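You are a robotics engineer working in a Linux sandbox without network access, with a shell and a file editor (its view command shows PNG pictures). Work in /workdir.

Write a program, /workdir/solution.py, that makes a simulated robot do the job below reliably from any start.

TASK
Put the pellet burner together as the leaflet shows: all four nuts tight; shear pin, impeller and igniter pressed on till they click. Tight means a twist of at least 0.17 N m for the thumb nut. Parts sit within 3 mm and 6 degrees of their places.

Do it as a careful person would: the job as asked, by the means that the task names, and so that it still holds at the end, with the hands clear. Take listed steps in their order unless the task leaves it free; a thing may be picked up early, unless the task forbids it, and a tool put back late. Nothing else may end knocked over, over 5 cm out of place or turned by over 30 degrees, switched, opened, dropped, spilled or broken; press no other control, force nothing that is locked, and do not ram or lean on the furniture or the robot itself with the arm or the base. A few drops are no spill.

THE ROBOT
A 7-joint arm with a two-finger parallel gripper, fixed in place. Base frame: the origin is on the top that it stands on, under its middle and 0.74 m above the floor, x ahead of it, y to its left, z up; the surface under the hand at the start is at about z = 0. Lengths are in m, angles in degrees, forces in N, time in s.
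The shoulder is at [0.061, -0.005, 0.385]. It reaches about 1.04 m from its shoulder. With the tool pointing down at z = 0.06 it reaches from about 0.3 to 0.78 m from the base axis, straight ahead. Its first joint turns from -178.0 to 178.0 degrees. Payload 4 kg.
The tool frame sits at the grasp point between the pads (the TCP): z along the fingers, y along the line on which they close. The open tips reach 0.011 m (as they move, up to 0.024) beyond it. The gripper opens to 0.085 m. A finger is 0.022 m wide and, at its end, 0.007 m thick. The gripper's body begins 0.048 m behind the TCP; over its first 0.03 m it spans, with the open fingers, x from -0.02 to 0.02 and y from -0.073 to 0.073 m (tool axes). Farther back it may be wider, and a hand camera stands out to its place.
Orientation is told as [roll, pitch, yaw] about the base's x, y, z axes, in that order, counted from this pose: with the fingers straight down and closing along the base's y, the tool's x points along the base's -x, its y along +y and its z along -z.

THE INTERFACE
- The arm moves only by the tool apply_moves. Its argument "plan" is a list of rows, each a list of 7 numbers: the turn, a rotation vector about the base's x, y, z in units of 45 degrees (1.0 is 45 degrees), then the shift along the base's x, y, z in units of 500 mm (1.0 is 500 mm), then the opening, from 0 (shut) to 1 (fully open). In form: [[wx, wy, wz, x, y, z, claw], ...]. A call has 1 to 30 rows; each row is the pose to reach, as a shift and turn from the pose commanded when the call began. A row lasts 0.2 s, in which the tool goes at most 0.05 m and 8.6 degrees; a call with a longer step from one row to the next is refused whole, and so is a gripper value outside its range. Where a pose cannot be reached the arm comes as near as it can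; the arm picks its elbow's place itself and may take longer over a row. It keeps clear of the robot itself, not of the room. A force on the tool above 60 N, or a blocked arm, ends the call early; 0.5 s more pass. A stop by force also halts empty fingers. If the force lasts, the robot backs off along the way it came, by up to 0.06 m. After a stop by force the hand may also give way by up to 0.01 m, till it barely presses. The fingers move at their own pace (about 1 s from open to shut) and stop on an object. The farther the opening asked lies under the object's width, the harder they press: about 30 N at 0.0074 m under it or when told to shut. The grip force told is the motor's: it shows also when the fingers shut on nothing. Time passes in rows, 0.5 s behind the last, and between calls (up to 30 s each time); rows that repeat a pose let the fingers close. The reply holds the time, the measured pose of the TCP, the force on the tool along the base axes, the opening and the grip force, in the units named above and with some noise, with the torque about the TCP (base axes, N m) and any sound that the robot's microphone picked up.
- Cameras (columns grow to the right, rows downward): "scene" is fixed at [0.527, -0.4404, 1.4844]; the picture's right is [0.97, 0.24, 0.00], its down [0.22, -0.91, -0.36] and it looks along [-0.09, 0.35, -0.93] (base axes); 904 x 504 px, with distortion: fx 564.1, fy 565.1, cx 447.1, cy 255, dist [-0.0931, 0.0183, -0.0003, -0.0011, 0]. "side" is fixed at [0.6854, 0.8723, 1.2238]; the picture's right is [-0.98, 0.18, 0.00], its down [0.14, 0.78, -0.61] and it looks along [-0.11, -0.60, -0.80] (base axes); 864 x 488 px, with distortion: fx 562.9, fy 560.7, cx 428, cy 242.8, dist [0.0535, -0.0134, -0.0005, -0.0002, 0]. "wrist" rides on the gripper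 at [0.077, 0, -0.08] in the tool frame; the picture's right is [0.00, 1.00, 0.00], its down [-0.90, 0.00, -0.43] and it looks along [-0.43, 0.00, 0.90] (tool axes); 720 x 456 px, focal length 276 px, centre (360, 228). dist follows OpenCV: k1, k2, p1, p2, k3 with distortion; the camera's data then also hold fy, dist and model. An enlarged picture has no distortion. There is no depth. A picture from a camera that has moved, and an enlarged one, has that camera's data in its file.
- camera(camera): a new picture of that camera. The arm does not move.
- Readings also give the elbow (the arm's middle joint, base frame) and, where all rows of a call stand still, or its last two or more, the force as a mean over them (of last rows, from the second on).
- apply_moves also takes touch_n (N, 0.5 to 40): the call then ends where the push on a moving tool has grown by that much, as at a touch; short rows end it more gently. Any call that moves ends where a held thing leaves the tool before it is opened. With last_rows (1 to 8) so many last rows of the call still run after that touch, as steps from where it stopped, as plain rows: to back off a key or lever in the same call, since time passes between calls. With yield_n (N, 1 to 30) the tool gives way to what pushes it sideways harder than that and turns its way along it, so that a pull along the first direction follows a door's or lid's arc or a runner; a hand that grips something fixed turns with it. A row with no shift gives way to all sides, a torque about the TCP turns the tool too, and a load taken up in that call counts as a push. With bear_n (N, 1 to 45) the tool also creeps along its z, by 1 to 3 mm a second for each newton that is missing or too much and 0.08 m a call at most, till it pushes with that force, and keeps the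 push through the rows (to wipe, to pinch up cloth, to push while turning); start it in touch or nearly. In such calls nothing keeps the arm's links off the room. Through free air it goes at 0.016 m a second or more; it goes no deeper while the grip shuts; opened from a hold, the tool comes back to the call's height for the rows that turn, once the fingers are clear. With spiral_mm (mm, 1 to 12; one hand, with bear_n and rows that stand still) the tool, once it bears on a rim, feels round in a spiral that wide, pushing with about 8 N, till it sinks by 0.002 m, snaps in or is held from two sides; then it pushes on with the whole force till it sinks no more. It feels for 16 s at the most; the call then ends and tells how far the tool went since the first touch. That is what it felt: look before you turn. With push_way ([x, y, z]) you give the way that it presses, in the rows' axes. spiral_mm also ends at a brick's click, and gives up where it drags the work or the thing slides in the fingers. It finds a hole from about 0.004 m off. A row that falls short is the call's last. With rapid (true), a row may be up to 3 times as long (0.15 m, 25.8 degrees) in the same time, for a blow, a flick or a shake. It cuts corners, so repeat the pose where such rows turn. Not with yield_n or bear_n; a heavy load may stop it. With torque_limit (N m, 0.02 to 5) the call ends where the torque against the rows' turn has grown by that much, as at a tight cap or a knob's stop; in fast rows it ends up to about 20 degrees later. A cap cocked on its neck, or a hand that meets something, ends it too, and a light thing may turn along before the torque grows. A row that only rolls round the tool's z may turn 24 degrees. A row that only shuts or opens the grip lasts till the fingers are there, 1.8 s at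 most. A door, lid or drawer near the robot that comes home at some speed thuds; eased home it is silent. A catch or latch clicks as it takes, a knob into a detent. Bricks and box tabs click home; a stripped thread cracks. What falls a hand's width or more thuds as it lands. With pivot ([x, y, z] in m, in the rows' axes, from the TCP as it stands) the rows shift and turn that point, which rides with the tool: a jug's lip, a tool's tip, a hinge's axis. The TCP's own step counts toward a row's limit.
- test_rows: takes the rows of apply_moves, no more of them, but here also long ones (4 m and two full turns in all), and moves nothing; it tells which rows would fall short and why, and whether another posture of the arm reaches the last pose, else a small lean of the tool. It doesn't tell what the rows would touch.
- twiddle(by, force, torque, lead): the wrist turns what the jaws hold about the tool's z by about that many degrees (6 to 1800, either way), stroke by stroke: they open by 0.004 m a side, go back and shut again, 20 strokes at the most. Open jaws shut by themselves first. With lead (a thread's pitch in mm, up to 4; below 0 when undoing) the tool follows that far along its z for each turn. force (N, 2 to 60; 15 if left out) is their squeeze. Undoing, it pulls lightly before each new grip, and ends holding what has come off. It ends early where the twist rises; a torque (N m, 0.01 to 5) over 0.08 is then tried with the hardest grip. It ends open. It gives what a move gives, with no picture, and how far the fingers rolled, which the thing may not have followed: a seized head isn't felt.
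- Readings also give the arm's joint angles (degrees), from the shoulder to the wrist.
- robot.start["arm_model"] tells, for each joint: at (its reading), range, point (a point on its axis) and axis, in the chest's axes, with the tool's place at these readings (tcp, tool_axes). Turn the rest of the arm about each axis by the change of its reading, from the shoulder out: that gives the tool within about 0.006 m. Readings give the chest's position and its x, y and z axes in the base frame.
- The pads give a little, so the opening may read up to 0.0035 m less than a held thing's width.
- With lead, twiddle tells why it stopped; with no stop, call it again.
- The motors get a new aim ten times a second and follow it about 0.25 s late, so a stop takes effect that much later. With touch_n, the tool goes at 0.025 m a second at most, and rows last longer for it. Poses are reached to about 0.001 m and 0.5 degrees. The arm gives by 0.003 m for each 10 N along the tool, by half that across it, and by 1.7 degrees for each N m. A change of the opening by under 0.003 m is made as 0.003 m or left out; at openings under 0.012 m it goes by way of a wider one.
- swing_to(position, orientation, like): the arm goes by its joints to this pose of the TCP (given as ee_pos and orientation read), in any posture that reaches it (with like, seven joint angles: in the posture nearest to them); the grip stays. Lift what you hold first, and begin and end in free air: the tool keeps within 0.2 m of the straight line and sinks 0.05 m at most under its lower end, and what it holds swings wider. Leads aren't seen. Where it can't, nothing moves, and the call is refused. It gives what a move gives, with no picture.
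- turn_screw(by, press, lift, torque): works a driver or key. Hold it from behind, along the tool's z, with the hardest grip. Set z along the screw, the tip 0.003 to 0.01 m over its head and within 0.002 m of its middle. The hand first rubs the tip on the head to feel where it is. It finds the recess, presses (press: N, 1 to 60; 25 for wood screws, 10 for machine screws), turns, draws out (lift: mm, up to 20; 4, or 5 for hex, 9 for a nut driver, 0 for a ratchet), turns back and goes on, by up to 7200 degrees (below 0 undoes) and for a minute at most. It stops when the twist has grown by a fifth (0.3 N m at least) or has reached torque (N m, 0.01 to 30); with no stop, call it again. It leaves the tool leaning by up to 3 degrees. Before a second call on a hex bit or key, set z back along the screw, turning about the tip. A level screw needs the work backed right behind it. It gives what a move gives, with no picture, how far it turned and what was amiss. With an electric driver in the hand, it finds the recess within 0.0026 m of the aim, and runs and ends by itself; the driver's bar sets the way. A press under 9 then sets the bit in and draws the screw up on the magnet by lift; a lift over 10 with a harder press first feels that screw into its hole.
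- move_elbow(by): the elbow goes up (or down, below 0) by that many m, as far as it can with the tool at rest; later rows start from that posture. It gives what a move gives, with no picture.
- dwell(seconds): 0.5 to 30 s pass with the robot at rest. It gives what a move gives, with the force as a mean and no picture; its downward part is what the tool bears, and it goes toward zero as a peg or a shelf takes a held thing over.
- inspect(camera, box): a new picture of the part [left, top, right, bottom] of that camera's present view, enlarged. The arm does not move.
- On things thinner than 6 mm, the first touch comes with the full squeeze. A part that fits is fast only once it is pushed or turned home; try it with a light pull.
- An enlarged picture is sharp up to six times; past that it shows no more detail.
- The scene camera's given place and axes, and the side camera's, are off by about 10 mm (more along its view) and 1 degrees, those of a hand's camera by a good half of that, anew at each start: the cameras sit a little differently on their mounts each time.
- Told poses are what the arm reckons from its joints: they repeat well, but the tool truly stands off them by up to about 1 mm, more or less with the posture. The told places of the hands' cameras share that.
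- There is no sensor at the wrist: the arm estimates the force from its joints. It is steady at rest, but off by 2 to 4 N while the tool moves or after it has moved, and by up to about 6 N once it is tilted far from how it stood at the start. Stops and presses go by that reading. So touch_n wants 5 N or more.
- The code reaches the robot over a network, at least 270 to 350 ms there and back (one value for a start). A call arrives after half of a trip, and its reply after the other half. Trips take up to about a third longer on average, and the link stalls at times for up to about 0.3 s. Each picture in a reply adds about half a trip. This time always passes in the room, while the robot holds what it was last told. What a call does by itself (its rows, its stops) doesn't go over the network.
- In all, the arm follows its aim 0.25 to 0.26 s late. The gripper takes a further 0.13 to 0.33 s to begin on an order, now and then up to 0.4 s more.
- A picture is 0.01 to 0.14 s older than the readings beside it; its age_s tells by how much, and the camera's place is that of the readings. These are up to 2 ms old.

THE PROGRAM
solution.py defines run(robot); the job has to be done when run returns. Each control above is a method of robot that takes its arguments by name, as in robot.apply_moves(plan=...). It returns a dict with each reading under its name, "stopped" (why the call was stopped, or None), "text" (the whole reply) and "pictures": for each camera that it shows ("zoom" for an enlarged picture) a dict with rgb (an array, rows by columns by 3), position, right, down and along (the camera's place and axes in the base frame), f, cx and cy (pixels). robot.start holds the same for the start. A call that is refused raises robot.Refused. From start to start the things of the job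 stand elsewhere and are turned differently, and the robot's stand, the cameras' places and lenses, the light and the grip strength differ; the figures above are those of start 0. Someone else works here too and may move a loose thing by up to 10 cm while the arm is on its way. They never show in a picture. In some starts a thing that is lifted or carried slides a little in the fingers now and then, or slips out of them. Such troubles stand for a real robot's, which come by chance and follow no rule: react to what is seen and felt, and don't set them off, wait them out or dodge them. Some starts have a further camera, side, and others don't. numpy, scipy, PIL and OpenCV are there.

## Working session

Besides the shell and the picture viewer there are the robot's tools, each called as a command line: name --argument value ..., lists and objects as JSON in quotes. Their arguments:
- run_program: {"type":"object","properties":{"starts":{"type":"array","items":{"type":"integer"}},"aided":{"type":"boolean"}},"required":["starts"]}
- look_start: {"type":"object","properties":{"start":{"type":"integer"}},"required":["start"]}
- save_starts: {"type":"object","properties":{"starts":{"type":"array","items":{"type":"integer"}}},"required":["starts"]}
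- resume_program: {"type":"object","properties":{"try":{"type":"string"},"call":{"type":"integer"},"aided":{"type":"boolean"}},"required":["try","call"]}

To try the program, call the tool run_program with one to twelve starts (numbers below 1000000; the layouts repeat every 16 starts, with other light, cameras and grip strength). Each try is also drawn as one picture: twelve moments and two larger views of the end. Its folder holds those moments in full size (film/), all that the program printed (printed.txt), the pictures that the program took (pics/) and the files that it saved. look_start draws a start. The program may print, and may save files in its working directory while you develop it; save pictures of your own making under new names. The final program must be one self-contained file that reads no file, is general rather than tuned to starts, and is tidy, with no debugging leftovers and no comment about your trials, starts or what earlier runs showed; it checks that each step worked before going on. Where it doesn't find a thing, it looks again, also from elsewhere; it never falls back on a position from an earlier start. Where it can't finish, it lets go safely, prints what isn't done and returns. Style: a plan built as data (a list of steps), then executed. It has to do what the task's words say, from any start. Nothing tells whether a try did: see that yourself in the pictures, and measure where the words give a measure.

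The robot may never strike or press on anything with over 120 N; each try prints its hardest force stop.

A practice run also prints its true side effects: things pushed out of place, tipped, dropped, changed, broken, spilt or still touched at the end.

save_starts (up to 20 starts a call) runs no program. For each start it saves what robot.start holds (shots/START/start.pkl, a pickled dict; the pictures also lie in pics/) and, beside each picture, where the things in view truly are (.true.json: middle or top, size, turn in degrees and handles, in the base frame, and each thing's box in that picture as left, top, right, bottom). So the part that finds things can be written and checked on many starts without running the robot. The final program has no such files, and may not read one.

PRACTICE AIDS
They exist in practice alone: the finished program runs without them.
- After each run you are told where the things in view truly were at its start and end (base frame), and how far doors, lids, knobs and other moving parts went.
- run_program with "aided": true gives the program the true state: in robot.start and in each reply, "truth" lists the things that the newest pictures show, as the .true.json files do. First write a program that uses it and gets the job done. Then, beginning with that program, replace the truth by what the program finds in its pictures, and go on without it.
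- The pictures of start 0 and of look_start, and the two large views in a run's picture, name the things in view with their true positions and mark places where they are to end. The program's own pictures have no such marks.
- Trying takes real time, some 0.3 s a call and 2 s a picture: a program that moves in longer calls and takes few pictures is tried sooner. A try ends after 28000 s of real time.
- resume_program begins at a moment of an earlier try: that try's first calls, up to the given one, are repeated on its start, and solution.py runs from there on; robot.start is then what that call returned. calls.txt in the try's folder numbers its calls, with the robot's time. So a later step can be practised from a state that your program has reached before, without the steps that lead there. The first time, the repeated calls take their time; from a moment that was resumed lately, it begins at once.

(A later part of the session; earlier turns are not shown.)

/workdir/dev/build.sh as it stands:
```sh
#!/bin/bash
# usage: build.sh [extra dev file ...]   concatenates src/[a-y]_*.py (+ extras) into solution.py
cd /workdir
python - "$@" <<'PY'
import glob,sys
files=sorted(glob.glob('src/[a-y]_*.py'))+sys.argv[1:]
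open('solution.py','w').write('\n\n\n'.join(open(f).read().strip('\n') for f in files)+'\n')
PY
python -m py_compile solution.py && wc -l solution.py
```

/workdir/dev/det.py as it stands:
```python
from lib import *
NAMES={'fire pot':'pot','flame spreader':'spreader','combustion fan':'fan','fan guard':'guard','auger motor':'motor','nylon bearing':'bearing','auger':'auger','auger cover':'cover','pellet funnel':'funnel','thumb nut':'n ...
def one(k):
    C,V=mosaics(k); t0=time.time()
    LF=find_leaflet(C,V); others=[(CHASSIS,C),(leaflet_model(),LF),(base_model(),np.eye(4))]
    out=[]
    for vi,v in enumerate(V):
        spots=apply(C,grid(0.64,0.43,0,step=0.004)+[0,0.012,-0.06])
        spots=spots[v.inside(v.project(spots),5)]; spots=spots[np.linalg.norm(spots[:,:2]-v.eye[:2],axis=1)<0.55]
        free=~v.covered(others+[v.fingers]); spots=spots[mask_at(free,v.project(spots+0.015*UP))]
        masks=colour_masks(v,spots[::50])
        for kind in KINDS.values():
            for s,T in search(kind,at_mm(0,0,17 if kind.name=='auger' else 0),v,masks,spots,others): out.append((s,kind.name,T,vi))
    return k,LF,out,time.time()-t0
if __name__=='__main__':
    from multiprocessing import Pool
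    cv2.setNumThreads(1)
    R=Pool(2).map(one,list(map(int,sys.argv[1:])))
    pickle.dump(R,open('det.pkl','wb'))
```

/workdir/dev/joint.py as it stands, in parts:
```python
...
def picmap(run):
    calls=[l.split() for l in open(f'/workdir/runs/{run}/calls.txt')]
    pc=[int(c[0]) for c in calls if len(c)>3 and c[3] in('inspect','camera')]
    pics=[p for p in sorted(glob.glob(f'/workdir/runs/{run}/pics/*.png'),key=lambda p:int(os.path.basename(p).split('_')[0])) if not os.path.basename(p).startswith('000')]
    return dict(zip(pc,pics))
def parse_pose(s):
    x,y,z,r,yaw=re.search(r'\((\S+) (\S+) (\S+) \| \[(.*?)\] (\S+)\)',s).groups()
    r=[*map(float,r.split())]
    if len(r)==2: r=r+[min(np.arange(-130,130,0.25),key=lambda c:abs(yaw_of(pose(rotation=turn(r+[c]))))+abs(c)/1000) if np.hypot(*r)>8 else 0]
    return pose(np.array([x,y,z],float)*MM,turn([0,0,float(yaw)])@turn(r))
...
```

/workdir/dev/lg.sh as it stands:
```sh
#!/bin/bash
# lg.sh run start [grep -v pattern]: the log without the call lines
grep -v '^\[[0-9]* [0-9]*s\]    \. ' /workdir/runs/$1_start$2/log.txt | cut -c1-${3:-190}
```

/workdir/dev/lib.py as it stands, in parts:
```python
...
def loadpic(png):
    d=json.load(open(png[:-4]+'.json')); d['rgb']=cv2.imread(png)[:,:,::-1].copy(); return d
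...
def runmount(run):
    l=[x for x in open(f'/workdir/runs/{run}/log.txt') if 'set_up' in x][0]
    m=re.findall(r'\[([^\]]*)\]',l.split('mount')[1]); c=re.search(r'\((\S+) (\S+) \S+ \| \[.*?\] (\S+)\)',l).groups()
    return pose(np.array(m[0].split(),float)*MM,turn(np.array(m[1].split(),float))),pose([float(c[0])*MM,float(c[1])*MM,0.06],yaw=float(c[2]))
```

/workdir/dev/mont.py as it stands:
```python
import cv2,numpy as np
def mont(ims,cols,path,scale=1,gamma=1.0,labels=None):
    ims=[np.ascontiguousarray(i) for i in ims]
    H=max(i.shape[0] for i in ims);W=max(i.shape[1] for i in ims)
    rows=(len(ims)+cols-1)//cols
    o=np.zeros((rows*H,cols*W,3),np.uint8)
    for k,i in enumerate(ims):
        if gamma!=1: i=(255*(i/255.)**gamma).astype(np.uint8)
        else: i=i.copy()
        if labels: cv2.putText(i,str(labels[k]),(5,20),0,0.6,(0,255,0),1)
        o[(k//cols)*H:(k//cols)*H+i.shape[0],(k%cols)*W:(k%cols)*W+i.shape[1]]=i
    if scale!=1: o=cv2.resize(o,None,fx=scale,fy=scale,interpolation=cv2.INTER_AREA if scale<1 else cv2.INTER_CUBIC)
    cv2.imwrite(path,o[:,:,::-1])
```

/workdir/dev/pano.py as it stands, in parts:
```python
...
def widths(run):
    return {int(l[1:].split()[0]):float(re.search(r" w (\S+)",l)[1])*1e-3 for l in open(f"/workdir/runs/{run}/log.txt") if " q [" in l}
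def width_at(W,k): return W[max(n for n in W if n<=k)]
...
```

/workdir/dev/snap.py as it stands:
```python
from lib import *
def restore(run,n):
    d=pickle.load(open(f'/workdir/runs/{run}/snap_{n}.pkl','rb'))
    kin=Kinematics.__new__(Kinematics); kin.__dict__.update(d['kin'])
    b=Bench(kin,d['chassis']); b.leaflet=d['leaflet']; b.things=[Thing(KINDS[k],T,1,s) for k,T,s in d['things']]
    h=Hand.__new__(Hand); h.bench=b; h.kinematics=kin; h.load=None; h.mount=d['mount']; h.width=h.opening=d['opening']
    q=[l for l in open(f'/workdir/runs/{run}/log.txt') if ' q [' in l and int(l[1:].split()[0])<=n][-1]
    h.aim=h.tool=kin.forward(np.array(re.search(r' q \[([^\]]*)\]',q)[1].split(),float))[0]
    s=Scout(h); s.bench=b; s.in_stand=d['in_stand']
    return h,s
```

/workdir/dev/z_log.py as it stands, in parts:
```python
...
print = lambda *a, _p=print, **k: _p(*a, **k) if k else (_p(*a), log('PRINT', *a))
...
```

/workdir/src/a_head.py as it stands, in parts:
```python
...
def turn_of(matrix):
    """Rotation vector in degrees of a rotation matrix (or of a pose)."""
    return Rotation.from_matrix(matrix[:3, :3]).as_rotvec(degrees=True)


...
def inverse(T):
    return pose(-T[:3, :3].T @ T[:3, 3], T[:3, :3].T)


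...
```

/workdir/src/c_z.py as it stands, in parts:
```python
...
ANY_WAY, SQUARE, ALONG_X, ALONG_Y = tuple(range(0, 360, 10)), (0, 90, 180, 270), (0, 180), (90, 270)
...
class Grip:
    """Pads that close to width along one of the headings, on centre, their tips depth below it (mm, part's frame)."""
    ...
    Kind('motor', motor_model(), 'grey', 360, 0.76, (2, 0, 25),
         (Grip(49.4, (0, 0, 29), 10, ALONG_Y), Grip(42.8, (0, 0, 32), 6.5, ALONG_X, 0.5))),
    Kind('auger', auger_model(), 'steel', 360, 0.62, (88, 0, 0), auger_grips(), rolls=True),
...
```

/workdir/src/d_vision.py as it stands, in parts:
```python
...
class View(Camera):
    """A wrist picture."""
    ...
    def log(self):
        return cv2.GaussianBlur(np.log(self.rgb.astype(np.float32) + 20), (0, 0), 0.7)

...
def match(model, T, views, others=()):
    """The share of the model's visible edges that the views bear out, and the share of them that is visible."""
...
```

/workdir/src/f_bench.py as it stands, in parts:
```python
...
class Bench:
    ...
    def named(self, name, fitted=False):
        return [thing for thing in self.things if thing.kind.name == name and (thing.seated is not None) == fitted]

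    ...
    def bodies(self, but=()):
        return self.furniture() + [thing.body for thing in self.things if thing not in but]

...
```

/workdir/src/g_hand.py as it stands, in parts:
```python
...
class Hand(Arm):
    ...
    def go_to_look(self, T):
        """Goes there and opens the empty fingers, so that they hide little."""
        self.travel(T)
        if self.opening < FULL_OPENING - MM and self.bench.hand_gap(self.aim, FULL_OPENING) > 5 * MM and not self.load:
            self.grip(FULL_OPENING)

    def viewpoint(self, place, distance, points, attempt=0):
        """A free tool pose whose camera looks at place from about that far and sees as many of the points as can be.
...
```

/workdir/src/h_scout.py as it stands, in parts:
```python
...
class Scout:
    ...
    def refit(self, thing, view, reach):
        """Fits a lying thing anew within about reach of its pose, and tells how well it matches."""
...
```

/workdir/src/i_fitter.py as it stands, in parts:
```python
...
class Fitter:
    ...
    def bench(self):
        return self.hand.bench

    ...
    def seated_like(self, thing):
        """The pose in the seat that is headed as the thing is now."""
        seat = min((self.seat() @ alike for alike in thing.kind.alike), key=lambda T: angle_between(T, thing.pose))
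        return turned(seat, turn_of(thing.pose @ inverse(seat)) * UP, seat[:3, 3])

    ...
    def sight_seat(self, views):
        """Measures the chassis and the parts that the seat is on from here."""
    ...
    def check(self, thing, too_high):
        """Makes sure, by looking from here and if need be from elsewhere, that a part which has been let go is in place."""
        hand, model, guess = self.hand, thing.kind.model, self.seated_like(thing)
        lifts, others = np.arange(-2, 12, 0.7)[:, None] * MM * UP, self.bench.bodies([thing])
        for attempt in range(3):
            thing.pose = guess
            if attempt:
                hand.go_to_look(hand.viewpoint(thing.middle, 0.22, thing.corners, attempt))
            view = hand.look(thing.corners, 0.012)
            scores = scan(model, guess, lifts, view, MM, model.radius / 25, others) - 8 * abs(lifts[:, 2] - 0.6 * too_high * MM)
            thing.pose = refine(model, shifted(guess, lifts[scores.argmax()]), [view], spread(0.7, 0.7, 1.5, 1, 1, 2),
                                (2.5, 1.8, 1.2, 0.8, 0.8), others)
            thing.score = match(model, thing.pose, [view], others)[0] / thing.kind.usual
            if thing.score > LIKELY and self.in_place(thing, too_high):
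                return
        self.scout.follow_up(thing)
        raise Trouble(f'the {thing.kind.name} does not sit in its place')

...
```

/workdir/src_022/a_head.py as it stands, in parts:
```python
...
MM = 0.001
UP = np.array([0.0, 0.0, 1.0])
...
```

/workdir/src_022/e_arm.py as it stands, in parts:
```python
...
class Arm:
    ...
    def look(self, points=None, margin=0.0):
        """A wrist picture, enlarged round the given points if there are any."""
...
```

```bash
cd /workdir && cat dev/fp.py dev/lib.py; grep -h PRINT runs/020_*/log.txt runs/022_*/log.txt | sed 's/^\[[^]]*\] //' | sort | uniq -c | sort -rn; dev/lg.sh 023 54 220 | sed -n 140,260p | cut -c1-170
```

```text
"""refits of run 023.. over the chassis, with truth"""
from pano import *
from snap import restore
def cases(runs):
    for d in runs:
        run=os.path.basename(d)
        if not os.path.exists(d+'/calls.txt'): continue
        mount,ch=runmount(run); pm=picmap(run); W=widths(run); snaps=sorted(int(re.findall(r'snap_(\d+)',f)[0]) for f in glob.glob(d+'/snap_*'))
        for l in open(d+'/log.txt'):
            m=re.match(r'\[(\d+) \d+s\] refit (\w+) (\d\.\d+).*vs-truth \[(.*?)\] yaw (\S+) tilt (\S+)',l)
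            if not m or float(m[3])<0.62 or int(m[1]) not in pm or int(m[1])<snaps[0]: continue
            n=int(m[1]); T=parse_pose(l); K=KINDS[m[2]]
            if CHASSIS.distance(apply(inverse(ch),apply(T,K.model.middle)[None])*[1,1,0])[0]>0.002: continue
            p=loadpic(pm[n])
            if abs(p['f']-2*WRIST_F)<2: continue
            h,s=restore(run,max(k for k in snaps if k<=n)); b=s.bench
            b.things=[t for t in b.things if t.kind is not K or (t.seated is not None and K.count>1)]
            yield run,n,K,T,View(p,mount,width_at(W,n)),b,float(m[3]),np.linalg.norm(np.array(m[4].split(),float))
if __name__=='__main__':
    ims=[];seen=set()
    for run,n,K,T,v,b,sc,err in cases(sorted(glob.glob('/workdir/runs/023_*'))):
        if err>40 and (run,K.name,n//40) not in seen and len(ims)<12:
            seen.add((run,K.name,n//40)); im=draw(v,[(K.model,T)]+[(CHASSIS,b.chassis)]); cv2.putText(im,f'{run[-2:]} {n} {K.name} {sc}',(10,30),0,1,(255,0,0),2); ims.append(im)
    mont(ims,3,'/tmp/m.png',1,.9)
import pickle,sys,glob,time,json,os
for f in sorted(glob.glob('/workdir/src/[a-y]_*.py')): exec(compile(open(f).read(),f,'exec'))
from mont import mont
np.set_printoptions(precision=3,suppress=True,linewidth=170)
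def draw(view,items,gamma=0.75,others=()):
    im=(255*(view.rgb/255.)**gamma).astype(np.uint8)
    for k,(model,T) in enumerate(items):
        pts,_=outline(model,T,view,3*view.pixel(apply(T,model.middle)),others)
        for u in view.project(apply(T,pts)): im[int(u[1]),int(u[0])]=[(0,255,0),(255,0,255),(255,255,0)][k%3]
    return im
def show(T): return f"({T[0,3]*1e3:.2f} {T[1,3]*1e3:.2f} {T[2,3]*1e3:.2f} | {np.round(turn_of(pose(yaw=-yaw_of(T))@T)[:2],2)} yaw {yaw_of(T):.2f})"
import re
def loadpic(png):
    d=json.load(open(png[:-4]+'.json')); d['rgb']=cv2.imread(png)[:,:,::-1].copy(); return d
def runpics(folder):
    return [(os.path.basename(p)[:-4],loadpic(p)) for p in sorted(glob.glob(folder+'/pics/*.png')) if not os.path.basename(p).startswith('000')]
def surveydir(k): return sorted(glob.glob(f'/workdir/runs/00[678]_start{k}'))[-1]
def truth(k):
    out=[]
    for f in sorted(glob.glob(f'/workdir/shots/{k}/pics/*.true.json')):
        for t in json.load(open(f))['things']:
            if not any(o['name']==t['name'] and o['centre']==t['centre'] for o in out): out.append(t)
    return out
def mosaics(k):
    """survey views emulated as 2x mosaics"""
    cal=pickle.load(open('/workdir/dev/cal.pkl','rb')); P=[p for n,p in runpics(surveydir(k))]; out=[]
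    for s in range(4):
        full=dict(P[5*s]); im=cv2.resize(full['rgb'],None,fx=2,fy=2,interpolation=cv2.INTER_CUBIC)
        for t in P[5*s+1:5*s+5]:
            z=2*full['f']/t['f']; A=np.array([[z,0,2*full['cx']-z*t['cx']+0.5*z-0.5],[0,z,2*full['cy']-z*t['cy']+0.5*z-0.5]])
            w=cv2.warpAffine(t['rgb'],A,(1440,912),flags=cv2.INTER_LINEAR); m=cv2.warpAffine(np.full((456,720),255,np.uint8),A,(1440,912))>254
            im[m]=w[m]
        full.update(rgb=im,f=2*full['f'],cx=2*full['cx'],cy=2*full['cy']); out.append(View(full,cal[k][1],0.085))
    return cal[k][0],out
def runmount(run):
    l=[x for x in open(f'/workdir/runs/{run}/log.txt') if 'set_up' in x][0]
    m=re.findall(r'\[([^\]]*)\]',l.split('mount')[1]); c=re.search(r'\((\S+) (\S+) \S+ \| \[.*?\] (\S+)\)',l).groups()
    return pose(np.array(m[0].split(),float)*MM,turn(np.array(m[1].split(),float))),pose([float(c[0])*MM,float(c[1])*MM,0.06],yaw=float(c[2]))
     23 PRINT The burner is put together.
      7 PRINT bearing: the bearing does not go in
      4 PRINT bearing: the bearing was not where it had been
      4 PRINT bearing: the bearing can be neither held nor pushed
      3 PRINT bearing: the fingers did not close on the bearing
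      3 PRINT auger: the auger needs another hold
      2 PRINT nut: the nut did not come up
      2 PRINT guard: the guard was not where it had been
      2 PRINT guard: the fingers did not close on the guard
      2 PRINT bearing: the bearing needs another hold
      2 PRINT bearing: the bearing cannot be fitted as it is held
      2 PRINT auger: the auger cannot be fitted as it is held
      1 PRINT spreader: the spreader was not where it had been
      1 PRINT pot: a move was stopped: stopped in row 2: the held thing left the tool; the commanded pose is now the measured one
      1 PRINT pin: the pin does not go in
      1 PRINT pin: the pin does not click
      1 PRINT nut: the nut was not where it had been
      1 PRINT nut: the nut needs another hold
      1 PRINT nut: the fingers met something on their way
      1 PRINT nut: the fingers did not close on the nut
      1 PRINT nut: a swing was stopped: the held thing left the tool; the commanded pose is now the measured one
      1 PRINT motor: a swing was stopped: the held thing left the tool; the commanded pose is now the measured one
      1 PRINT impeller: a swing was stopped: the held thing left the tool; the commanded pose is now the measured one
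      1 PRINT guard: a swing was stopped: the held thing left the tool; the commanded pose is now the measured one
      1 PRINT funnel: the funnel was not where it had been
      1 PRINT funnel: the funnel did not come up
      1 PRINT fan: the fingers met something on their way
      1 PRINT fan: the fan did not come up
      1 PRINT cover: the cover does not go in
      1 PRINT bearing: the bearing does not sit in its place
      1 PRINT auger: the auger cannot be held so that it fits
      1 PRINT auger: a swing was stopped: the held thing left the tool; the commanded pose is now the measured one
      1 PRINT Stopped, as the bearing could not be fitted. Not fitted: bearing, motor, auger, pin, impeller, cover, igniter, spreader, funnel.
[505 1006s] look_round [280.51 420.62  85.05] 
[505 1006s] PRINT pin: the pin does not sit in its place
[505 1006s] FIT pin snap 505
[505 1006s] choose == pin hold (-2.1 5.7 -8.6 | [177.3   0.  -31.3] -70.0) w 5 cost 2.7 open 19 cpu 11
[509 1028s] refit pin 1.05 (230.7 417.4 91.0 | [-180.     0.     0.2] -176.6) d[-0.4  -0.99 -0.73] r[0.24 0.14 0.  ] vs-truth [-1.29 -0.63 -0.51] yaw 0 tilt 180 
[514 1038s] gauge d[-0.97 -0.46 -0.12] r[ 0.23  0.3  -0.12] m [0.89 0.31] vs-truth [-1.83 -1.65  0.68] yaw 0 tilt 180 
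[519 1067s] sink by 28.0 -> -49.1 off [ 178.2  -148.31] 
[522 1070s] refit pin 1.06 (464.2 277.1 8.7 | [ 89.2  15.7 -15.7] -4.5) d[ 5.17  4.   -0.42] r[ 0.24 -0.   -4.59] vs-truth [-0.06  2.64 -0.32] yaw 0 tilt 92 
[522 1070s] lay_aside  cpu 9
[522 1070s] choose == pin hold (-6.1 19.0 33.0 | [ 8.7 49.5 -4. ] 117.1) w 18 cost 4.9 open 33 cpu 9
[528 1095s] refit pin 1.07 (463.3 277.7 9.1 | [ 89.   15.7 -15.7] -4.1) d[-0.89  0.54  0.32] r[-0.27  0.02  0.49] vs-truth [-0.81  3.18  0.07] yaw -0 tilt 92 
[533 1105s] gauge d[-0.7  -1.55 -1.29] r[ 3.43 -1.34  0.23] m [0.96 0.7 ] vs-truth [-0.23  1.5   1.55] yaw -0 tilt 91 
[534 1108s] REFUSED swing_to it found no way there; nothing moved
[539 1125s] gauge d[ 0.06  0.   -0.1 ] r[ 0.02 -0.18  0.08] m [0.85 0.69] vs-truth [ 0.83 -0.81 -1.19] yaw 0 tilt 0 
[540 1125s] sight_seat d[ 0.38 -0.88  1.07] r[ 0.    0.   -0.05] mouth [ 0.63 -0.22] m [0.71 0.12] 
[543 1130s] sink by 9.2 -> 11.4 off [0.05 0.85] 
[545 1133s] sink by 1.3 -> 10.7 off [0.01 0.4 ] 
[557 1157s] refit pin 1.04 (279.1 423.2 79.2 | [-10.3   7.3   0.7] -141.3) d[-1.13  4.82 -0.26] r[11.91  0.91  0.04] vs-truth [-2.68  1.76 -1.63] yaw -0 tilt 16 
[557 1157s] PRINT pin: the pin does not sit in its place
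[557 1157s] FIT pin snap 557
[557 1157s] choose == pin hold (0.0 0.0 45.6 | [0. 0.] 10.0) w 18 cost 0.5 open 32 cpu 6
[561 1174s] refit pin 1.03 (279.2 421.7 79.3 | [-13.3   7.7   0.9] -141.4) d[ 0.12 -1.41  0.11] r[2.57 1.6  0.32] vs-truth [-2.11 -0.33 -1.71] yaw -0 tilt 16 
[566 1184s] gauge d[-1.11 -1.01 -0.31] r[ 0.74 -0.48  0.03] m [0.84 0.67] vs-truth [-2.68 -0.49 -1.56] yaw -0 tilt 16 
[571 1193s] gauge d[ 0.13 -0.23 -0.24] r[ 0.43 -0.1   0.01] m [0.8  0.68] vs-truth [-2.53 -1.97 -0.83] yaw 0 tilt 1 
[572 1193s] sight_seat d[-2.46  1.8   0.83] r[0.   0.   0.13] mouth [0.54 0.08] m [0.57 0.18] 
[574 1197s] gauge d[ 0.12 -0.01 -0.21] r[ 0.17 -0.1   0.01] m [0.78 0.67] vs-truth [-2.48 -1.99 -0.48] yaw 0 tilt 1 
[575 1197s] sight_seat d[ 0.07 -0.25 -0.82] r[ 0.    0.   -0.04] mouth [ 0.47 -0.16] m [0.65 0.18] 
[577 1202s] sink by 9.3 -> 11.8 off [ 0.03 -0.98] 
[579 1206s] sink by 14.3 -> 4.7 off [-0.01 -0.64] 
[585 1222s] check sits pin 1.00 (-102.3 -17.2 12.2 | [0.1 0. ] -30.1) d[ 0.38 -0.2   5.74] r[-0.06 -0.17  0.  ] vs-truth [-1.93 -0.74  0.97] yaw -0 tilt 1 
[592 1239s] press_home  
[592 1239s] FIT impeller snap 592
[592 1239s] choose == impeller hold (0.0 0.0 34.9 | [0. 0.] -130.0) w 16 cost 0.0 open 30 
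[598 1248s] refit impeller 1.05 (102.9 649.9 0.3 | [ 0.1 -0.1] 39.4) d[-2.11 -3.11 -1.37] r[-0.18  0.08 -0.39] vs-truth [-1.14 -1.15  0.27] yaw -1 tilt 0 
[609 1264s] refit impeller 0.82 (103.3 650.9 0.3 | [ 0.1 -0.3] 39.2) d[0.47 1.04 0.03] r[ 0.06 -0.14 -0.2 ] vs-truth [-0.7  -0.12  0.3 ] yaw -1 tilt 0 
[609 1264s] look_round [102.84 649.78  35.16] 
[609 1264s] PRINT impeller: the fingers met something on their way
[609 1264s] FIT impeller snap 609
[609 1264s] choose == impeller hold (0.0 0.0 34.9 | [0. 0.] -130.0) w 16 cost 0.0 open 30 
[615 1281s] refit impeller 1.04 (103.0 649.8 0.5 | [ 0.1 -0.1] 39.4) d[-0.31 -1.11  0.17] r[-0.09  0.14  0.22] vs-truth [-0.99 -1.22  0.48] yaw -1 tilt 0 
[620 1291s] gauge d[-0.91 -0.73  0.49] r[0.22 0.38 0.25] m [0.88 0.57] vs-truth [-1.55 -1.41  0.58] yaw -1 tilt 0 
[625 1300s] gauge d[-0.19  0.01  0.42] r[-0.06 -0.02  0.03] m [0.88 0.57] vs-truth [-2.1  -1.21  0.47] yaw -1 tilt 1 
[626 1300s] sight_seat d[-0.15  0.4  -0.34] r[0.   0.   0.71] mouth [0. 0.] m [0.74 0.2 ] 
[628 1306s] sink by 17.5 -> 1.8 off [-0.55 -0.07] 
[631 1312s] FIT cover snap 631
[631 1312s] choose == cover hold (-34.2 -4.4 66.0 | [ -0. -35.] 90.0) w 32 cost 4.7 open 46 cpu 5
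[637 1331s] refit cover 0.90 (562.2 689.3 -0.2 | [0.3 0.2] -59.6) d[-3.87  0.81  0.36] r[-0.64  2.26  0.35] vs-truth [ 0.15  1.16 -0.8 ] yaw -1 tilt 0 
[642 1342s] gauge d[-0.24 -0.3  -0.54] r[-0.    0.89  0.59] m [0.77 0.93] vs-truth [0.73 0.51 0.05] yaw -1 tilt 0 
[645 1352s] DROP cover how 0.32 (277.9 308.1 196.3 | [-0.3  0.4] -89.9)
[647 1356s] PRINT cover: test drop
[650 1360s] refit cover 0.35 (277.6 307.9 196.1 | [-0.3  0.3] -90.5) d[0. 0. 0.] r[-0.  0.  0.] vs-truth [-61.25 -73.29 116.49] yaw 34 tilt 33 
[657 1368s] refit rest 1.46 (450.8 410.7 0.1 | [-2.   0.2] -93.3) d[ 1.45  0.35 -0.18] r[-0.06  0.31  0.04]  
[657 1368s] refit nut 0.78 (131.6 382.7 0.1 | [0.  0.2] 5.5) d[0.76 0.22 0.11] r[ 0.03  0.12 -0.  ] vs-truth [ 0.62  1.65 -0.42] yaw -0 tilt 0 
[660 1380s] refit cover 0.48 (232.6 325.2 115.2 | [-92.    0.3   0.4] -90.4) d[0. 0. 0.] r[0. 0. 0.] vs-truth [-83.03 -55.91  11.35] yaw 34 tilt 33 
[660 1380s] refit cover 0.48 (230.7 320.7 105.0 | [92.8  3.9 -4.1] 88.3) d[0. 0. 0.] r[0. 0. 0.] vs-truth [-84.99 -61.05   0.79] yaw -148 tilt 33 
[663 1388s] refit cover 0.60 (331.6 381.4 74.6 | [ 5.7 -6.1  0.3] -123.8) d[0. 0. 0.] r[0. 0. 0.] vs-truth [-7.96  3.72 -5.23] yaw 0 tilt 33 
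[666 1392s] refit cover 0.48 (242.0 308.0 67.5 | [3.3 0.7] 90.0) d[0. 0. 0.] r[0. 0. 0.] vs-truth [-95.7  -72.66 -12.15] yaw -146 tilt 33 
[668 1394s] refit cover 0.65 (262.4 318.1 105.5 | [-91.6   3.    3.1] 90.0) d[-7.94 -0.46  6.09] r[-0.66 -6.65 -0.08] vs-truth [-99.97 -62.93   1.77] yaw -146 tilt 33 
[671 1401s] refit cover 0.28 (262.4 318.1 105.5 | [-91.6   3.    3.1] 90.0) d[0. 0. 0.] r[0. 0. 0.] vs-truth [-99.97 -62.93   1.77] yaw -146 tilt 33 
[677 1407s] refit rest 1.23 (450.9 410.8 0.2 | [-1.6 -0.3] -93.6) d[0.19 0.05 0.04] r[-0.49 -0.39 -0.25]  
[677 1407s] refit nut 0.77 (131.4 382.5 0.1 | [-0.1  0.2] 5.5) d[-0.14 -0.2   0.02] r[-0.1  -0.07  0.  ] vs-truth [ 0.47  1.47 -0.39] yaw -0 tilt 0 
[680 1419s] refit cover 0.37 (340.7 383.2 48.7 | [0.6 2.5] -121.3) d[0. 0. 0.] r[0. 0. 0.] vs-truth [  0.99   1.45 -30.88] yaw 3 tilt 33 
[683 1424s] refit cover 0.42 (339.9 376.1 74.4 | [12.8 -7.6  0.9] -122.9) d[0. 0. 0.] r[0. 0. 0.] vs-truth [-1.76  0.49 -6.01] yaw 1 tilt 33 
[686 1428s] refit cover 0.32 (268.7 384.5 125.9 | [-84.    1.2   1.1] 89.9) d[0. 0. 0.] r[0. 0. 0.] vs-truth [-93.59   3.59  25.36] yaw -146 tilt 33 
[689 1434s] refit cover 0.38 (238.2 383.3 63.6 | [ 1.1 -0.2] 89.9) d[0. 0. 0.] r[0. 0. 0.] vs-truth [-100.34    2.2   -15.98] yaw -146 tilt 33 
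[695 1442s] refit rest 1.27 (450.6 410.8 -0.7 | [-1.5  0.9] -92.9) d[-0.36 -0.03 -0.88] r[ 1.17 -0.21  0.67]  
[695 1442s] refit nut 0.90 (131.0 382.7 0.1 | [1.7 3.4] 5.6) d[-0.45  0.26  0.04] r[ 1.39  3.4  -0.01] vs-truth [ 0.7   1.45 -0.38] yaw -0 tilt 0 
[698 1458s] refit cover 0.57 (336.4 371.3 116.7 | [87.2 -1.3  1.2] 90.0) d[0. 0. 0.] r[0. 0. 0.] vs-truth [20.73 -9.79 14.86] yaw -146 tilt 33 
[700 1461s] refit cover 0.56 (336.0 371.3 119.8 | [88.2 -1.3  1.3] 89.6) d[0. 0. 0.] r[0. 0. 0.] vs-truth [20.4  -9.88 17.53] yaw -146 tilt 33 
[703 1466s] refit cover 0.38 (353.5 355.1 146.0 | [101.4  42.1 -97.3] 42.7) d[0. 0. 0.] r[0. 0. 0.] vs-truth [ 14.24 -49.29  42.35] yaw 167 tilt 33 
[740 1547s] refit cover 0.76 (347.0 370.4 81.8 | [32.2 -8.3  2.4] -124.1) d[ 1.59 -5.76  6.46] r[-10.76  -7.26  -0.64] vs-truth [-0.72 -1.14 -1.61] yaw -0 tilt 33 
[743 1555s] refit cover 0.83 (347.1 370.0 83.8 | [32.2 -9.5  2.7] -124.2) d[ 0.15 -0.46  1.97] r[-1.02  0.66 -0.09] vs-truth [-0.33 -1.24  0.28] yaw -0 tilt 33 
[743 1555s] survey stations 10 spreader:0.93 rest:1.27 guard:1.09 stand:0.88 igniter:1.00 pot:1.06 motor:1.00 impeller:1.04 auger:1.16 nut:0.98 nut:1.15 bearing:1.09 fan:
[743 1555s] look_round [277.75 307.71 219.49] cpu 51
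[743 1555s] choose == cover hold (16.1 -0.0 42.2 | [0. 5.] -0.0) w 49 cost 2.2 open 63 
[747 1567s] refit cover 0.94 (346.2 371.2 84.6 | [32.4 -8.8  2.6] -123.5) d[-0.63  1.17  0.76] r[ 0.55 -0.49  0.85] vs-truth [-1.57 -0.24  1.07] yaw 0 tilt 33 
[752 1579s] gauge d[-0.76 -0.85  1.03] r[-0.05 -0.64 -0.36] m [0.7  0.91] vs-truth [-2.2  -0.36 -0.38] yaw 0 tilt 33 
[754 1586s] REFUSED swing_to it found no way there; nothing moved
[755 1590s] REFUSED swing_to it found no way there; nothing moved
[759 1599s] sink by 28.0 -> -59.9 off [-209.08  194.21] 
[762 1603s] refit cover 0.92 (69.9 501.9 -0.3 | [0.3 0.3] -60.2) d[0.99 1.07 0.08] r[ 0.46 -0.12 -0.23] vs-truth [-0.16 -1.28 -0.88] yaw -0 tilt 0 
[762 1603s] lay_aside  
[762 1603s] FIT pot snap 762
[773 1622s] refit pot 0.87 (279.5 209.5 14.7 | [ 0.1 -1. ] -90.1) d[ 1.48  0.35 -2.11] r[-2.    0.65  0.41] vs-truth [-0.53  0.98 -0.64] yaw -0 tilt 0 
[773 1622s] PRINT pot: the pot does not sit in its place
[773 1622s] FIT pot snap 773
[773 1622s] choose == pot hold (-1.1 0.4 67.3 | [-0. -5.] -20.0) w 62 cost 0.5 open 76 cpu 3
[777 1634s] refit pot 0.94 (279.3 208.3 14.8 | [0.4 0.3] -90.4) d[-0.24 -1.18  0.11] r[ 1.26 -0.29 -0.3 ] vs-truth [-0.92 -0.85 -0.52] yaw -0 tilt 0 
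[782 1644s] gauge d[-0.74 -1.07  0.07] r[0.56 0.09 0.41] m [0.65 0.8 ] vs-truth [-1.36 -1.06  0.66] yaw -1 tilt 0 
[784 1647s] gauge d[ 0.01  0.03 -0.02] r[-0.1  -0.03 -0.19] m [0.67 0.79] vs-truth [-1.56 -0.64  0.5 ] yaw -0 tilt 0 
[785 1647s] sight_seat d[ 1.31  0.21 -0.43] r[0.   0.   0.41] mouth [0. 0.] m [0.59 0.26] 
[788 1656s] sink by 49.7 -> 0.8 off [-0.11 -0.54] 
[791 1659s] check sits pot 1.00 (112.8 -16.9 -44.2 | [0.4 0.3] -0.3) d[ 0.63 -0.53  0.86] r[ 0.31 -0.42 -0.  ] vs-truth [-1.9  -1.38 -0.09] yaw -0 tilt 0 
[791 1659s] FIT cover snap 791
[791 1659s] choose == cover hold (0.4 -0.0 41.7 | [0. 2.] -0.0) w 49 cost 0.2 open 63 
[797 1670s] refit cover 0.95 (69.5 502.3 -0.5 | [0.2 0.6] -60.2) d[-0.41  0.4  -0.2 ] r[0.16 0.24 0.01] vs-truth [-0.48 -0.95 -1.08] yaw -0 tilt 0 
[802 1681s] gauge d[-0.2  -0.8  -0.14] r[0.1  0.04 0.18] m [0.78 0.92] vs-truth [-0.9  -2.13 -0.25] yaw -0 tilt 0 
[807 1690s] gauge d[-0.23  0.06 -0.05] r[-0.05 -0.21  0.12] m [0.76 0.92] vs-truth [-1.5  -1.72  0.27] yaw -0 tilt 1 
[808 1690s] sight_seat d[ 0.41 -0.68  0.28] r[ 0.    0.   -0.03] mouth [0. 0.] m [0.56 0.17] 
[812 1699s] sink by 37.2 -> 7.9 off [-0.26  1.4 ] 
[815 1702s] gauge d[ 0.9   0.15 -0.08] r[-0.3   2.03  0.03] m [0.78 0.92] vs-truth [-0.81 -1.63  0.52] yaw -0 tilt 2 
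[816 1702s] sight_seat d[0.11 0.44 0.31] r[ 0.    0.   -0.07] mouth [0. 0.] m [0.58 0.17] 
[820 1711s] sink by 37.0 -> 8.8 off [0.06 0.59] 
[823 1714s] gauge d[ 0.21  0.06 -0.11] r[-0.09  0.44 -0.02] m [0.78 0.92] vs-truth [-1.54 -1.16  0.31] yaw 0 tilt 0 
[824 1714s] sight_seat d[-0.43 -0.04 -0.29] r[0.   0.   0.06] mouth [0. 0.] m [0.59 0.18] 
[826 1721s] sink by 37.4 -> 1.1 off [-0.24 -0.94] 
[829 1723s] check sits cover 0.70 (11.6 -17.7 0.8 | [ 0.2 -0.8] 0.1) d[-0.16  0.43  0.81] r[-0.81 -0.3   0.  ] vs-truth [-1.52  0.09 -0.1 ] yaw 0 tilt 0 
[829 1723s] FIT igniter snap 829
[829 1723s] choose == igniter hold (-0.4 2.3 78.9 | [-0. -8.] -80.0) w 17 cost 0.7 open 31 cpu 2
[834 1734s] refit igniter 1.02 (286.4 57.9 7.4 | [ 0.3 -0.4] -84.4) d[-0.9  -2.88  0.18] r[ 0.05 -0.3   0.  ] vs-truth [-1.87  0.12 -0.43] yaw -0 tilt 0 
[839 1745s] gauge d[ 0.63 -1.3  -0.61] r[ 0.57  0.9  -0.14] m [0.85 0.74] vs-truth [-1.97  0.53  0.46] yaw -0 tilt 0 
[843 1752s] gauge d[-0.14  0.1  -0.13] r[-0.11 -0.26  0.03] m [0.85 0.73] vs-truth [-1.45  0.46  0.6 ] yaw 0 tilt 1 
[844 1752s] sight_seat d[-0.25  0.76 -0.27] r[ 0.   0.  -0.4] mouth [0. 0.] m [0.65 0.14] 
[846 1759s] sink by 53.1 -> 2.1 off [-0.63  0.92] 
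[849 1765s] FIT spreader snap 849
[849 1765s] choose == spreader hold (0.3 -0.3 49.5 | [-0. -2.] 140.0) w 55 cost 0.2 open 69 
[856 1779s] refit spreader 1.04 (321.1 -206.7 0.1 | [0.3 0.9] 4.3) d[-1.88  0.55  0.02] r[-0.11  0.33  0.  ] vs-truth [-0.5   1.21  0.14] yaw 0 tilt 0 
[861 1790s] gauge d[-0.72 -0.92  1.2 ] r[ 0.7   1.02 -0.25] m [0.69 0.92] vs-truth [-1.79  1.56 -0.68] yaw -0 tilt 0 
[867 1802s] gauge d[ 0.11 -0.22 -0.06] r[ 0.59 -0.09 -0.17] m [0.61 0.92] vs-truth [-2.38 -0.43 -0.17] yaw 0 tilt 1 
[868 1802s] sight_seat d[-0.64 -0.31  1.06] r[0.   0.   0.73] mouth [0. 0.] m [0.76 0.09] 
[871 1808s] sink by 13.3 -> -0.4 off [-0.27 -0.17] 
```

```bash
cd /workdir && cat dev/ed.sh && dev/ed.sh <<'E'
sub('src/c_z.py',"""         (Grip(49.4, (0, 0, 29), 10, ALONG_Y), Grip(42.8, (0, 0, 32), 6.5, ALONG_X, 0.5))),""",
"""         (Grip(49.4, (0, 0, 29), 10, ALONG_Y), Grip(42.8, (0, 0, 32), 6.5, ALONG_X, 0.5),
          Grip(43.6, (0, 0, 2), 12, ALONG_X, 14, slides=(-24, 24, -33, 33), roll=12))),""")
sub('src/i_fitter.py',"""        hand, model, guess = self.hand, thing.kind.model, self.seated_like(thing)
        lifts, others = np.arange(-2, 12, 0.7)[:, None] * MM * UP, self.bench.bodies([thing])
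        for attempt in range(3):
            thing.pose = guess
            if attempt:
                hand.go_to_look(hand.viewpoint(thing.middle, 0.22, thing.corners, attempt))
            view = hand.look(thing.corners, 0.012)
""","""        hand, model, lifts = self.hand, thing.kind.model, np.arange(-2, 12, 0.7)[:, None] * MM * UP
        expected = self.seated_like(thing)
        for attempt in range(3):
            thing.pose = expected
            if attempt:
                hand.go_to_look(hand.viewpoint(thing.middle, 0.22, thing.corners, attempt))
                self.sight_seat([hand.look()])
            view, guess, others = hand.look(thing.corners, 0.012), self.seated_like(thing), self.bench.bodies([thing])
""")
E
cd dev && time python fallen.py 2 2 motor
```

```text
#!/bin/bash
# runs an edit script from stdin
cd /workdir/dev; (echo "from sub import *"; cat) | python -
motor     rest 1  91 k  7 seed 511 free 16   4s t50>PARK0/0>t8
motor     rest 1  91 k 12 seed 950 free 20   7s t50>PARK0/0>t0
motor     rest 2  90 k  0 seed 144 free 20   6s t80>PARK30/0>t0
motor     rest 2  90 k 13 seed 948 free 11  10s t40>PARK0/0>t8
motor     rest 3 114 k  3 seed 311 free 20  10s t120>PARK114/114>t70>PARK20/0>t8
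motor     rest 3 114 k 13 seed 423 free 12  10s t90>PARK40/0>t5
motor     rest 4 111 k  4 seed 827 free 20   6s t70o5>PARK20/0>t8
motor     rest 4 111 k  4 seed 409 free 18   5s t110>PARK90/90>t55
motor     rest 5 114 k 10 seed 549 free 20   3s t80r12>PARK30/0>t0
motor     rest 5 114 k  1 seed 27 free 18   5s t90>PARK40/0>t16
motor     rest 6 114 k 13 seed 753 free 20   8s t80>PARK30/0>t5
motor     rest 6 114 k 13 seed 538 free 20  10s t70>PARK20/0>t5
motor     rest 7 134 k 13 seed 329 free  5  22s t120r12>PARK114/114>t70r6>PARK20/0>t5
motor     rest 7 134 k  7 seed 788 free 20   5s t90>PARK40/0>t16
motor     rest 8 137 k  1 seed 303 free 10  12s t160>PARK114/114>t100>PARK50/0>t16
motor     rest 8 137 k  1 seed 453 free 20   5s t90>PARK40/0>t12
motor     rest 9 144 k 15 seed 134 free  5  11s t130>PARK114/114>t70>PARK20/0>t8
motor     rest 9 144 k  6 seed 403 free 20   9s t150>PARK114/114>t80>PARK30/0>t0
motor     rest 10 146 k 14 seed 203 free 13  17s t130>PARK114/114>t90>PARK40/0>t12
motor 8 missing
motor     rest 11 145 k  0 seed 750 free 20   9s t140>PARK114/114>t100>PARK50/0>t0
motor     rest 11 145 k  0 seed 280 free  2  10s t160r6>PARK114/114>t60>PARK10/0>t2
real	1m35.823s
user	3m4.572s
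sys	0m0.132s
```

```bash
cd /workdir/dev && cat > /tmp/t56.py <<'E'
import sys; sys.path.insert(0,'/workdir/dev')
from fp import *
run='023_start56'; mount,ch=runmount(run); pm=picmap(run); W=widths(run)
for l in open(f'/workdir/runs/{run}/log.txt'):
    m=re.match(r'\[(\d+) \d+s\] refit pot (\d\.\d+).*vs-truth \[(.*?)\] yaw (\S+) tilt (\S+)',l)
    if not m or int(m[1]) not in (111,114,118,132,137,224): continue
    n=int(m[1]); h,s=restore(run,71); b=s.bench; th=b.named('pot')[0]; th.pose=parse_pose(l); T0=th.pose
    v=View(loadpic(pm[n]),mount,width_at(W,n)); t0=time.time()
    r=s.refit(th,v,8*MM); print(n,m[2],'was off',m[4],'->',round(r,2),turn_of(inverse(T0)@th.pose).round(0),round(time.time()-t0,1))
E
python /tmp/t56.py
```

```text
111 0.82 was off -69 -> 1.03 [-0. -0. 69.] 2.3
114 0.73 was off -64 -> 1.07 [ 0.  0. 64.] 2.1
118 0.76 was off -69 -> 1.0 [ 0. -0. 70.] 2.0
132 0.64 was off -69 -> 1.1 [-0. -0. 69.] 0.3
137 0.63 was off -68 -> 1.1 [ 0.  0. 67.] 0.3
224 0.63 was off -77 -> 1.09 [ 0.  0. 78.] 0.2
```

```bash
cd /workdir/dev && time python plan.py | cut -c1-260; cd /workdir && dev/build.sh dev/z_log.py
```

```text
0 55s fan:t0 pot:t5 gua:t0 nut:t0s150l0 nut:t0s150l0 nut:t0s150l0 nut:t12r18s150l8 bea:t0 mot:t0 aug:t5P pin:t5 imp:t5 cov:t30 ign:t8 spr:t16 fun:t20o5
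1 19s fan:t8 pot:t12 gua:t12 nut:t0s150l0 nut:t0s150l0 nut:t0s150l0 nut:t8s150l4 bea:t8 mot:t12 aug:t10Pd4 pin:t12 imp:t2 cov:t12 ign:t0 spr:t0 fun:t5
2 22s fan:t12 pot:t0 gua:t25 nut:t0s150l0 nut:t0s150l0 nut:t0s150l0 nut:t5s150l0 bea:t16r12 mot:t25 aug:t5P pin:t20 imp:t12 cov:t5 ign:t0 spr:t0 fun:t0
3 31s fan:t25 pot:t0 gua:t5 nut:t5s150l0 nut:t5s150l0 nut:t12s150l0 nut:t16s150l0 bea:t8 mot:t20 aug:t5P pin:t8 imp:t5 cov:t2 ign:t0 spr:t2 fun:t0
4 39s fan:t20r6 pot:t5 gua:t12 nut:t0s150l0 nut:t0s150l0 nut:t5s150l0 nut:t25s150l8 bea:t12 mot:t8 aug:t0P>PARK0/0>t10Pd4 pin:t12 imp:t12 cov:t12 ign:t0 spr:t0 fun:t5
5 20s fan:t12 pot:t5 gua:t8 nut:t0s150l0 nut:t0s150l0 nut:t0s150l0 nut:t12s150l4 bea:t12 mot:t8 aug:t10Pd4 pin:t12 imp:t2 cov:t8 ign:t0 spr:t2 fun:t5
6 52s fan:t0 pot:t5 gua:t35c3 nut:t0s150l0 nut:t0s150l0 nut:t12s150l0 nut:t20r6o5s150l4 bea:t0 mot:t0 aug:t0P pin:t8 imp:t0 cov:t40 ign:t8 spr:t5 fun:t5
7 28s fan:t2 pot:t5 gua:t8 nut:t0s150l0 nut:t0s150l0 nut:t12s150l0 nut:t25s150l4 bea:t12 mot:t8 aug:t10Pd4 pin:t12 imp:t2 cov:t12 ign:t0 spr:t2 fun:t5
8 28s fan:t20 pot:t5 gua:t5 nut:t5s150l4 nut:t0s150l0 nut:t0s150l0 nut:t12s150l4 mot:t16 aug:t30P>PARK0/0>t10Pd4 pin:t35 imp:t16 cov:t12 ign:t0 spr:t0 fun:t12
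9 69s fan:t2 pot:t5 gua:t8 nut:t0s150l0 nut:t0s150l0 nut:t20s150l0 nut:t16r18s150l4c6 bea:t12 mot:t16 aug:t5Pd4 pin:t12 imp:t2 cov:t12 ign:t0 spr:t2 fun:t5
10 28s fan:t30 pot:t12 gua:t50c3 nut:t0s150l0 nut:t0s150l0 nut:t0s150l0 nut:t2s150l0 bea:t5 mot:t8 aug:t0P pin:t0 imp:t45 cov:t8 ign:t0 spr:t12 fun:t0
11 38s fan:t8 pot:t0 gua:t8 nut:t0s150l0 nut:t0s150l0 nut:t0s150l0 nut:t20s150l0 bea:t2 mot:t12 aug:t0P pin:t8 imp:t16 cov:t0 ign:t2 spr:t35 fun:t0
12 32s fan:t20 pot:t12 gua:t0 nut:t0s150l0 nut:t16s150l0 nut:t20s150l0 nut:t20s150l24 bea:t0 mot:t8c2 aug:t0P pin:t2 imp:t2 cov:t5 ign:t5 spr:t5 fun:t0
13 29s fan:t12 pot:t0 gua:t20 nut:t0s150l0 nut:t0s150l0 nut:t5s150l0 nut:t12s150l0 bea:t5 mot:t8 aug:t0P pin:t5 imp:t0 cov:t2 ign:t0 spr:t16 fun:t0
14 29s fan:t0 pot:t0 gua:t8 nut:t0s150l0 nut:t5s150l0 nut:t8s150l0 nut:t12s150l0 bea:t16 mot:t12 aug:t0P pin:t5 imp:t16 cov:t0 ign:t0 spr:t16 fun:t0
15 24s fan:t2 pot:t0 gua:t8 nut:t0s150l0 nut:t0s150l0 nut:t8s150l0 nut:t12s150l0 bea:t5 mot:t12 aug:t0P pin:t5 imp:t25 cov:t0 ign:t0 spr:t0 fun:t0
2528 solution.py
real	4m34.043s
user	9m1.125s
sys	0m0.201s
```

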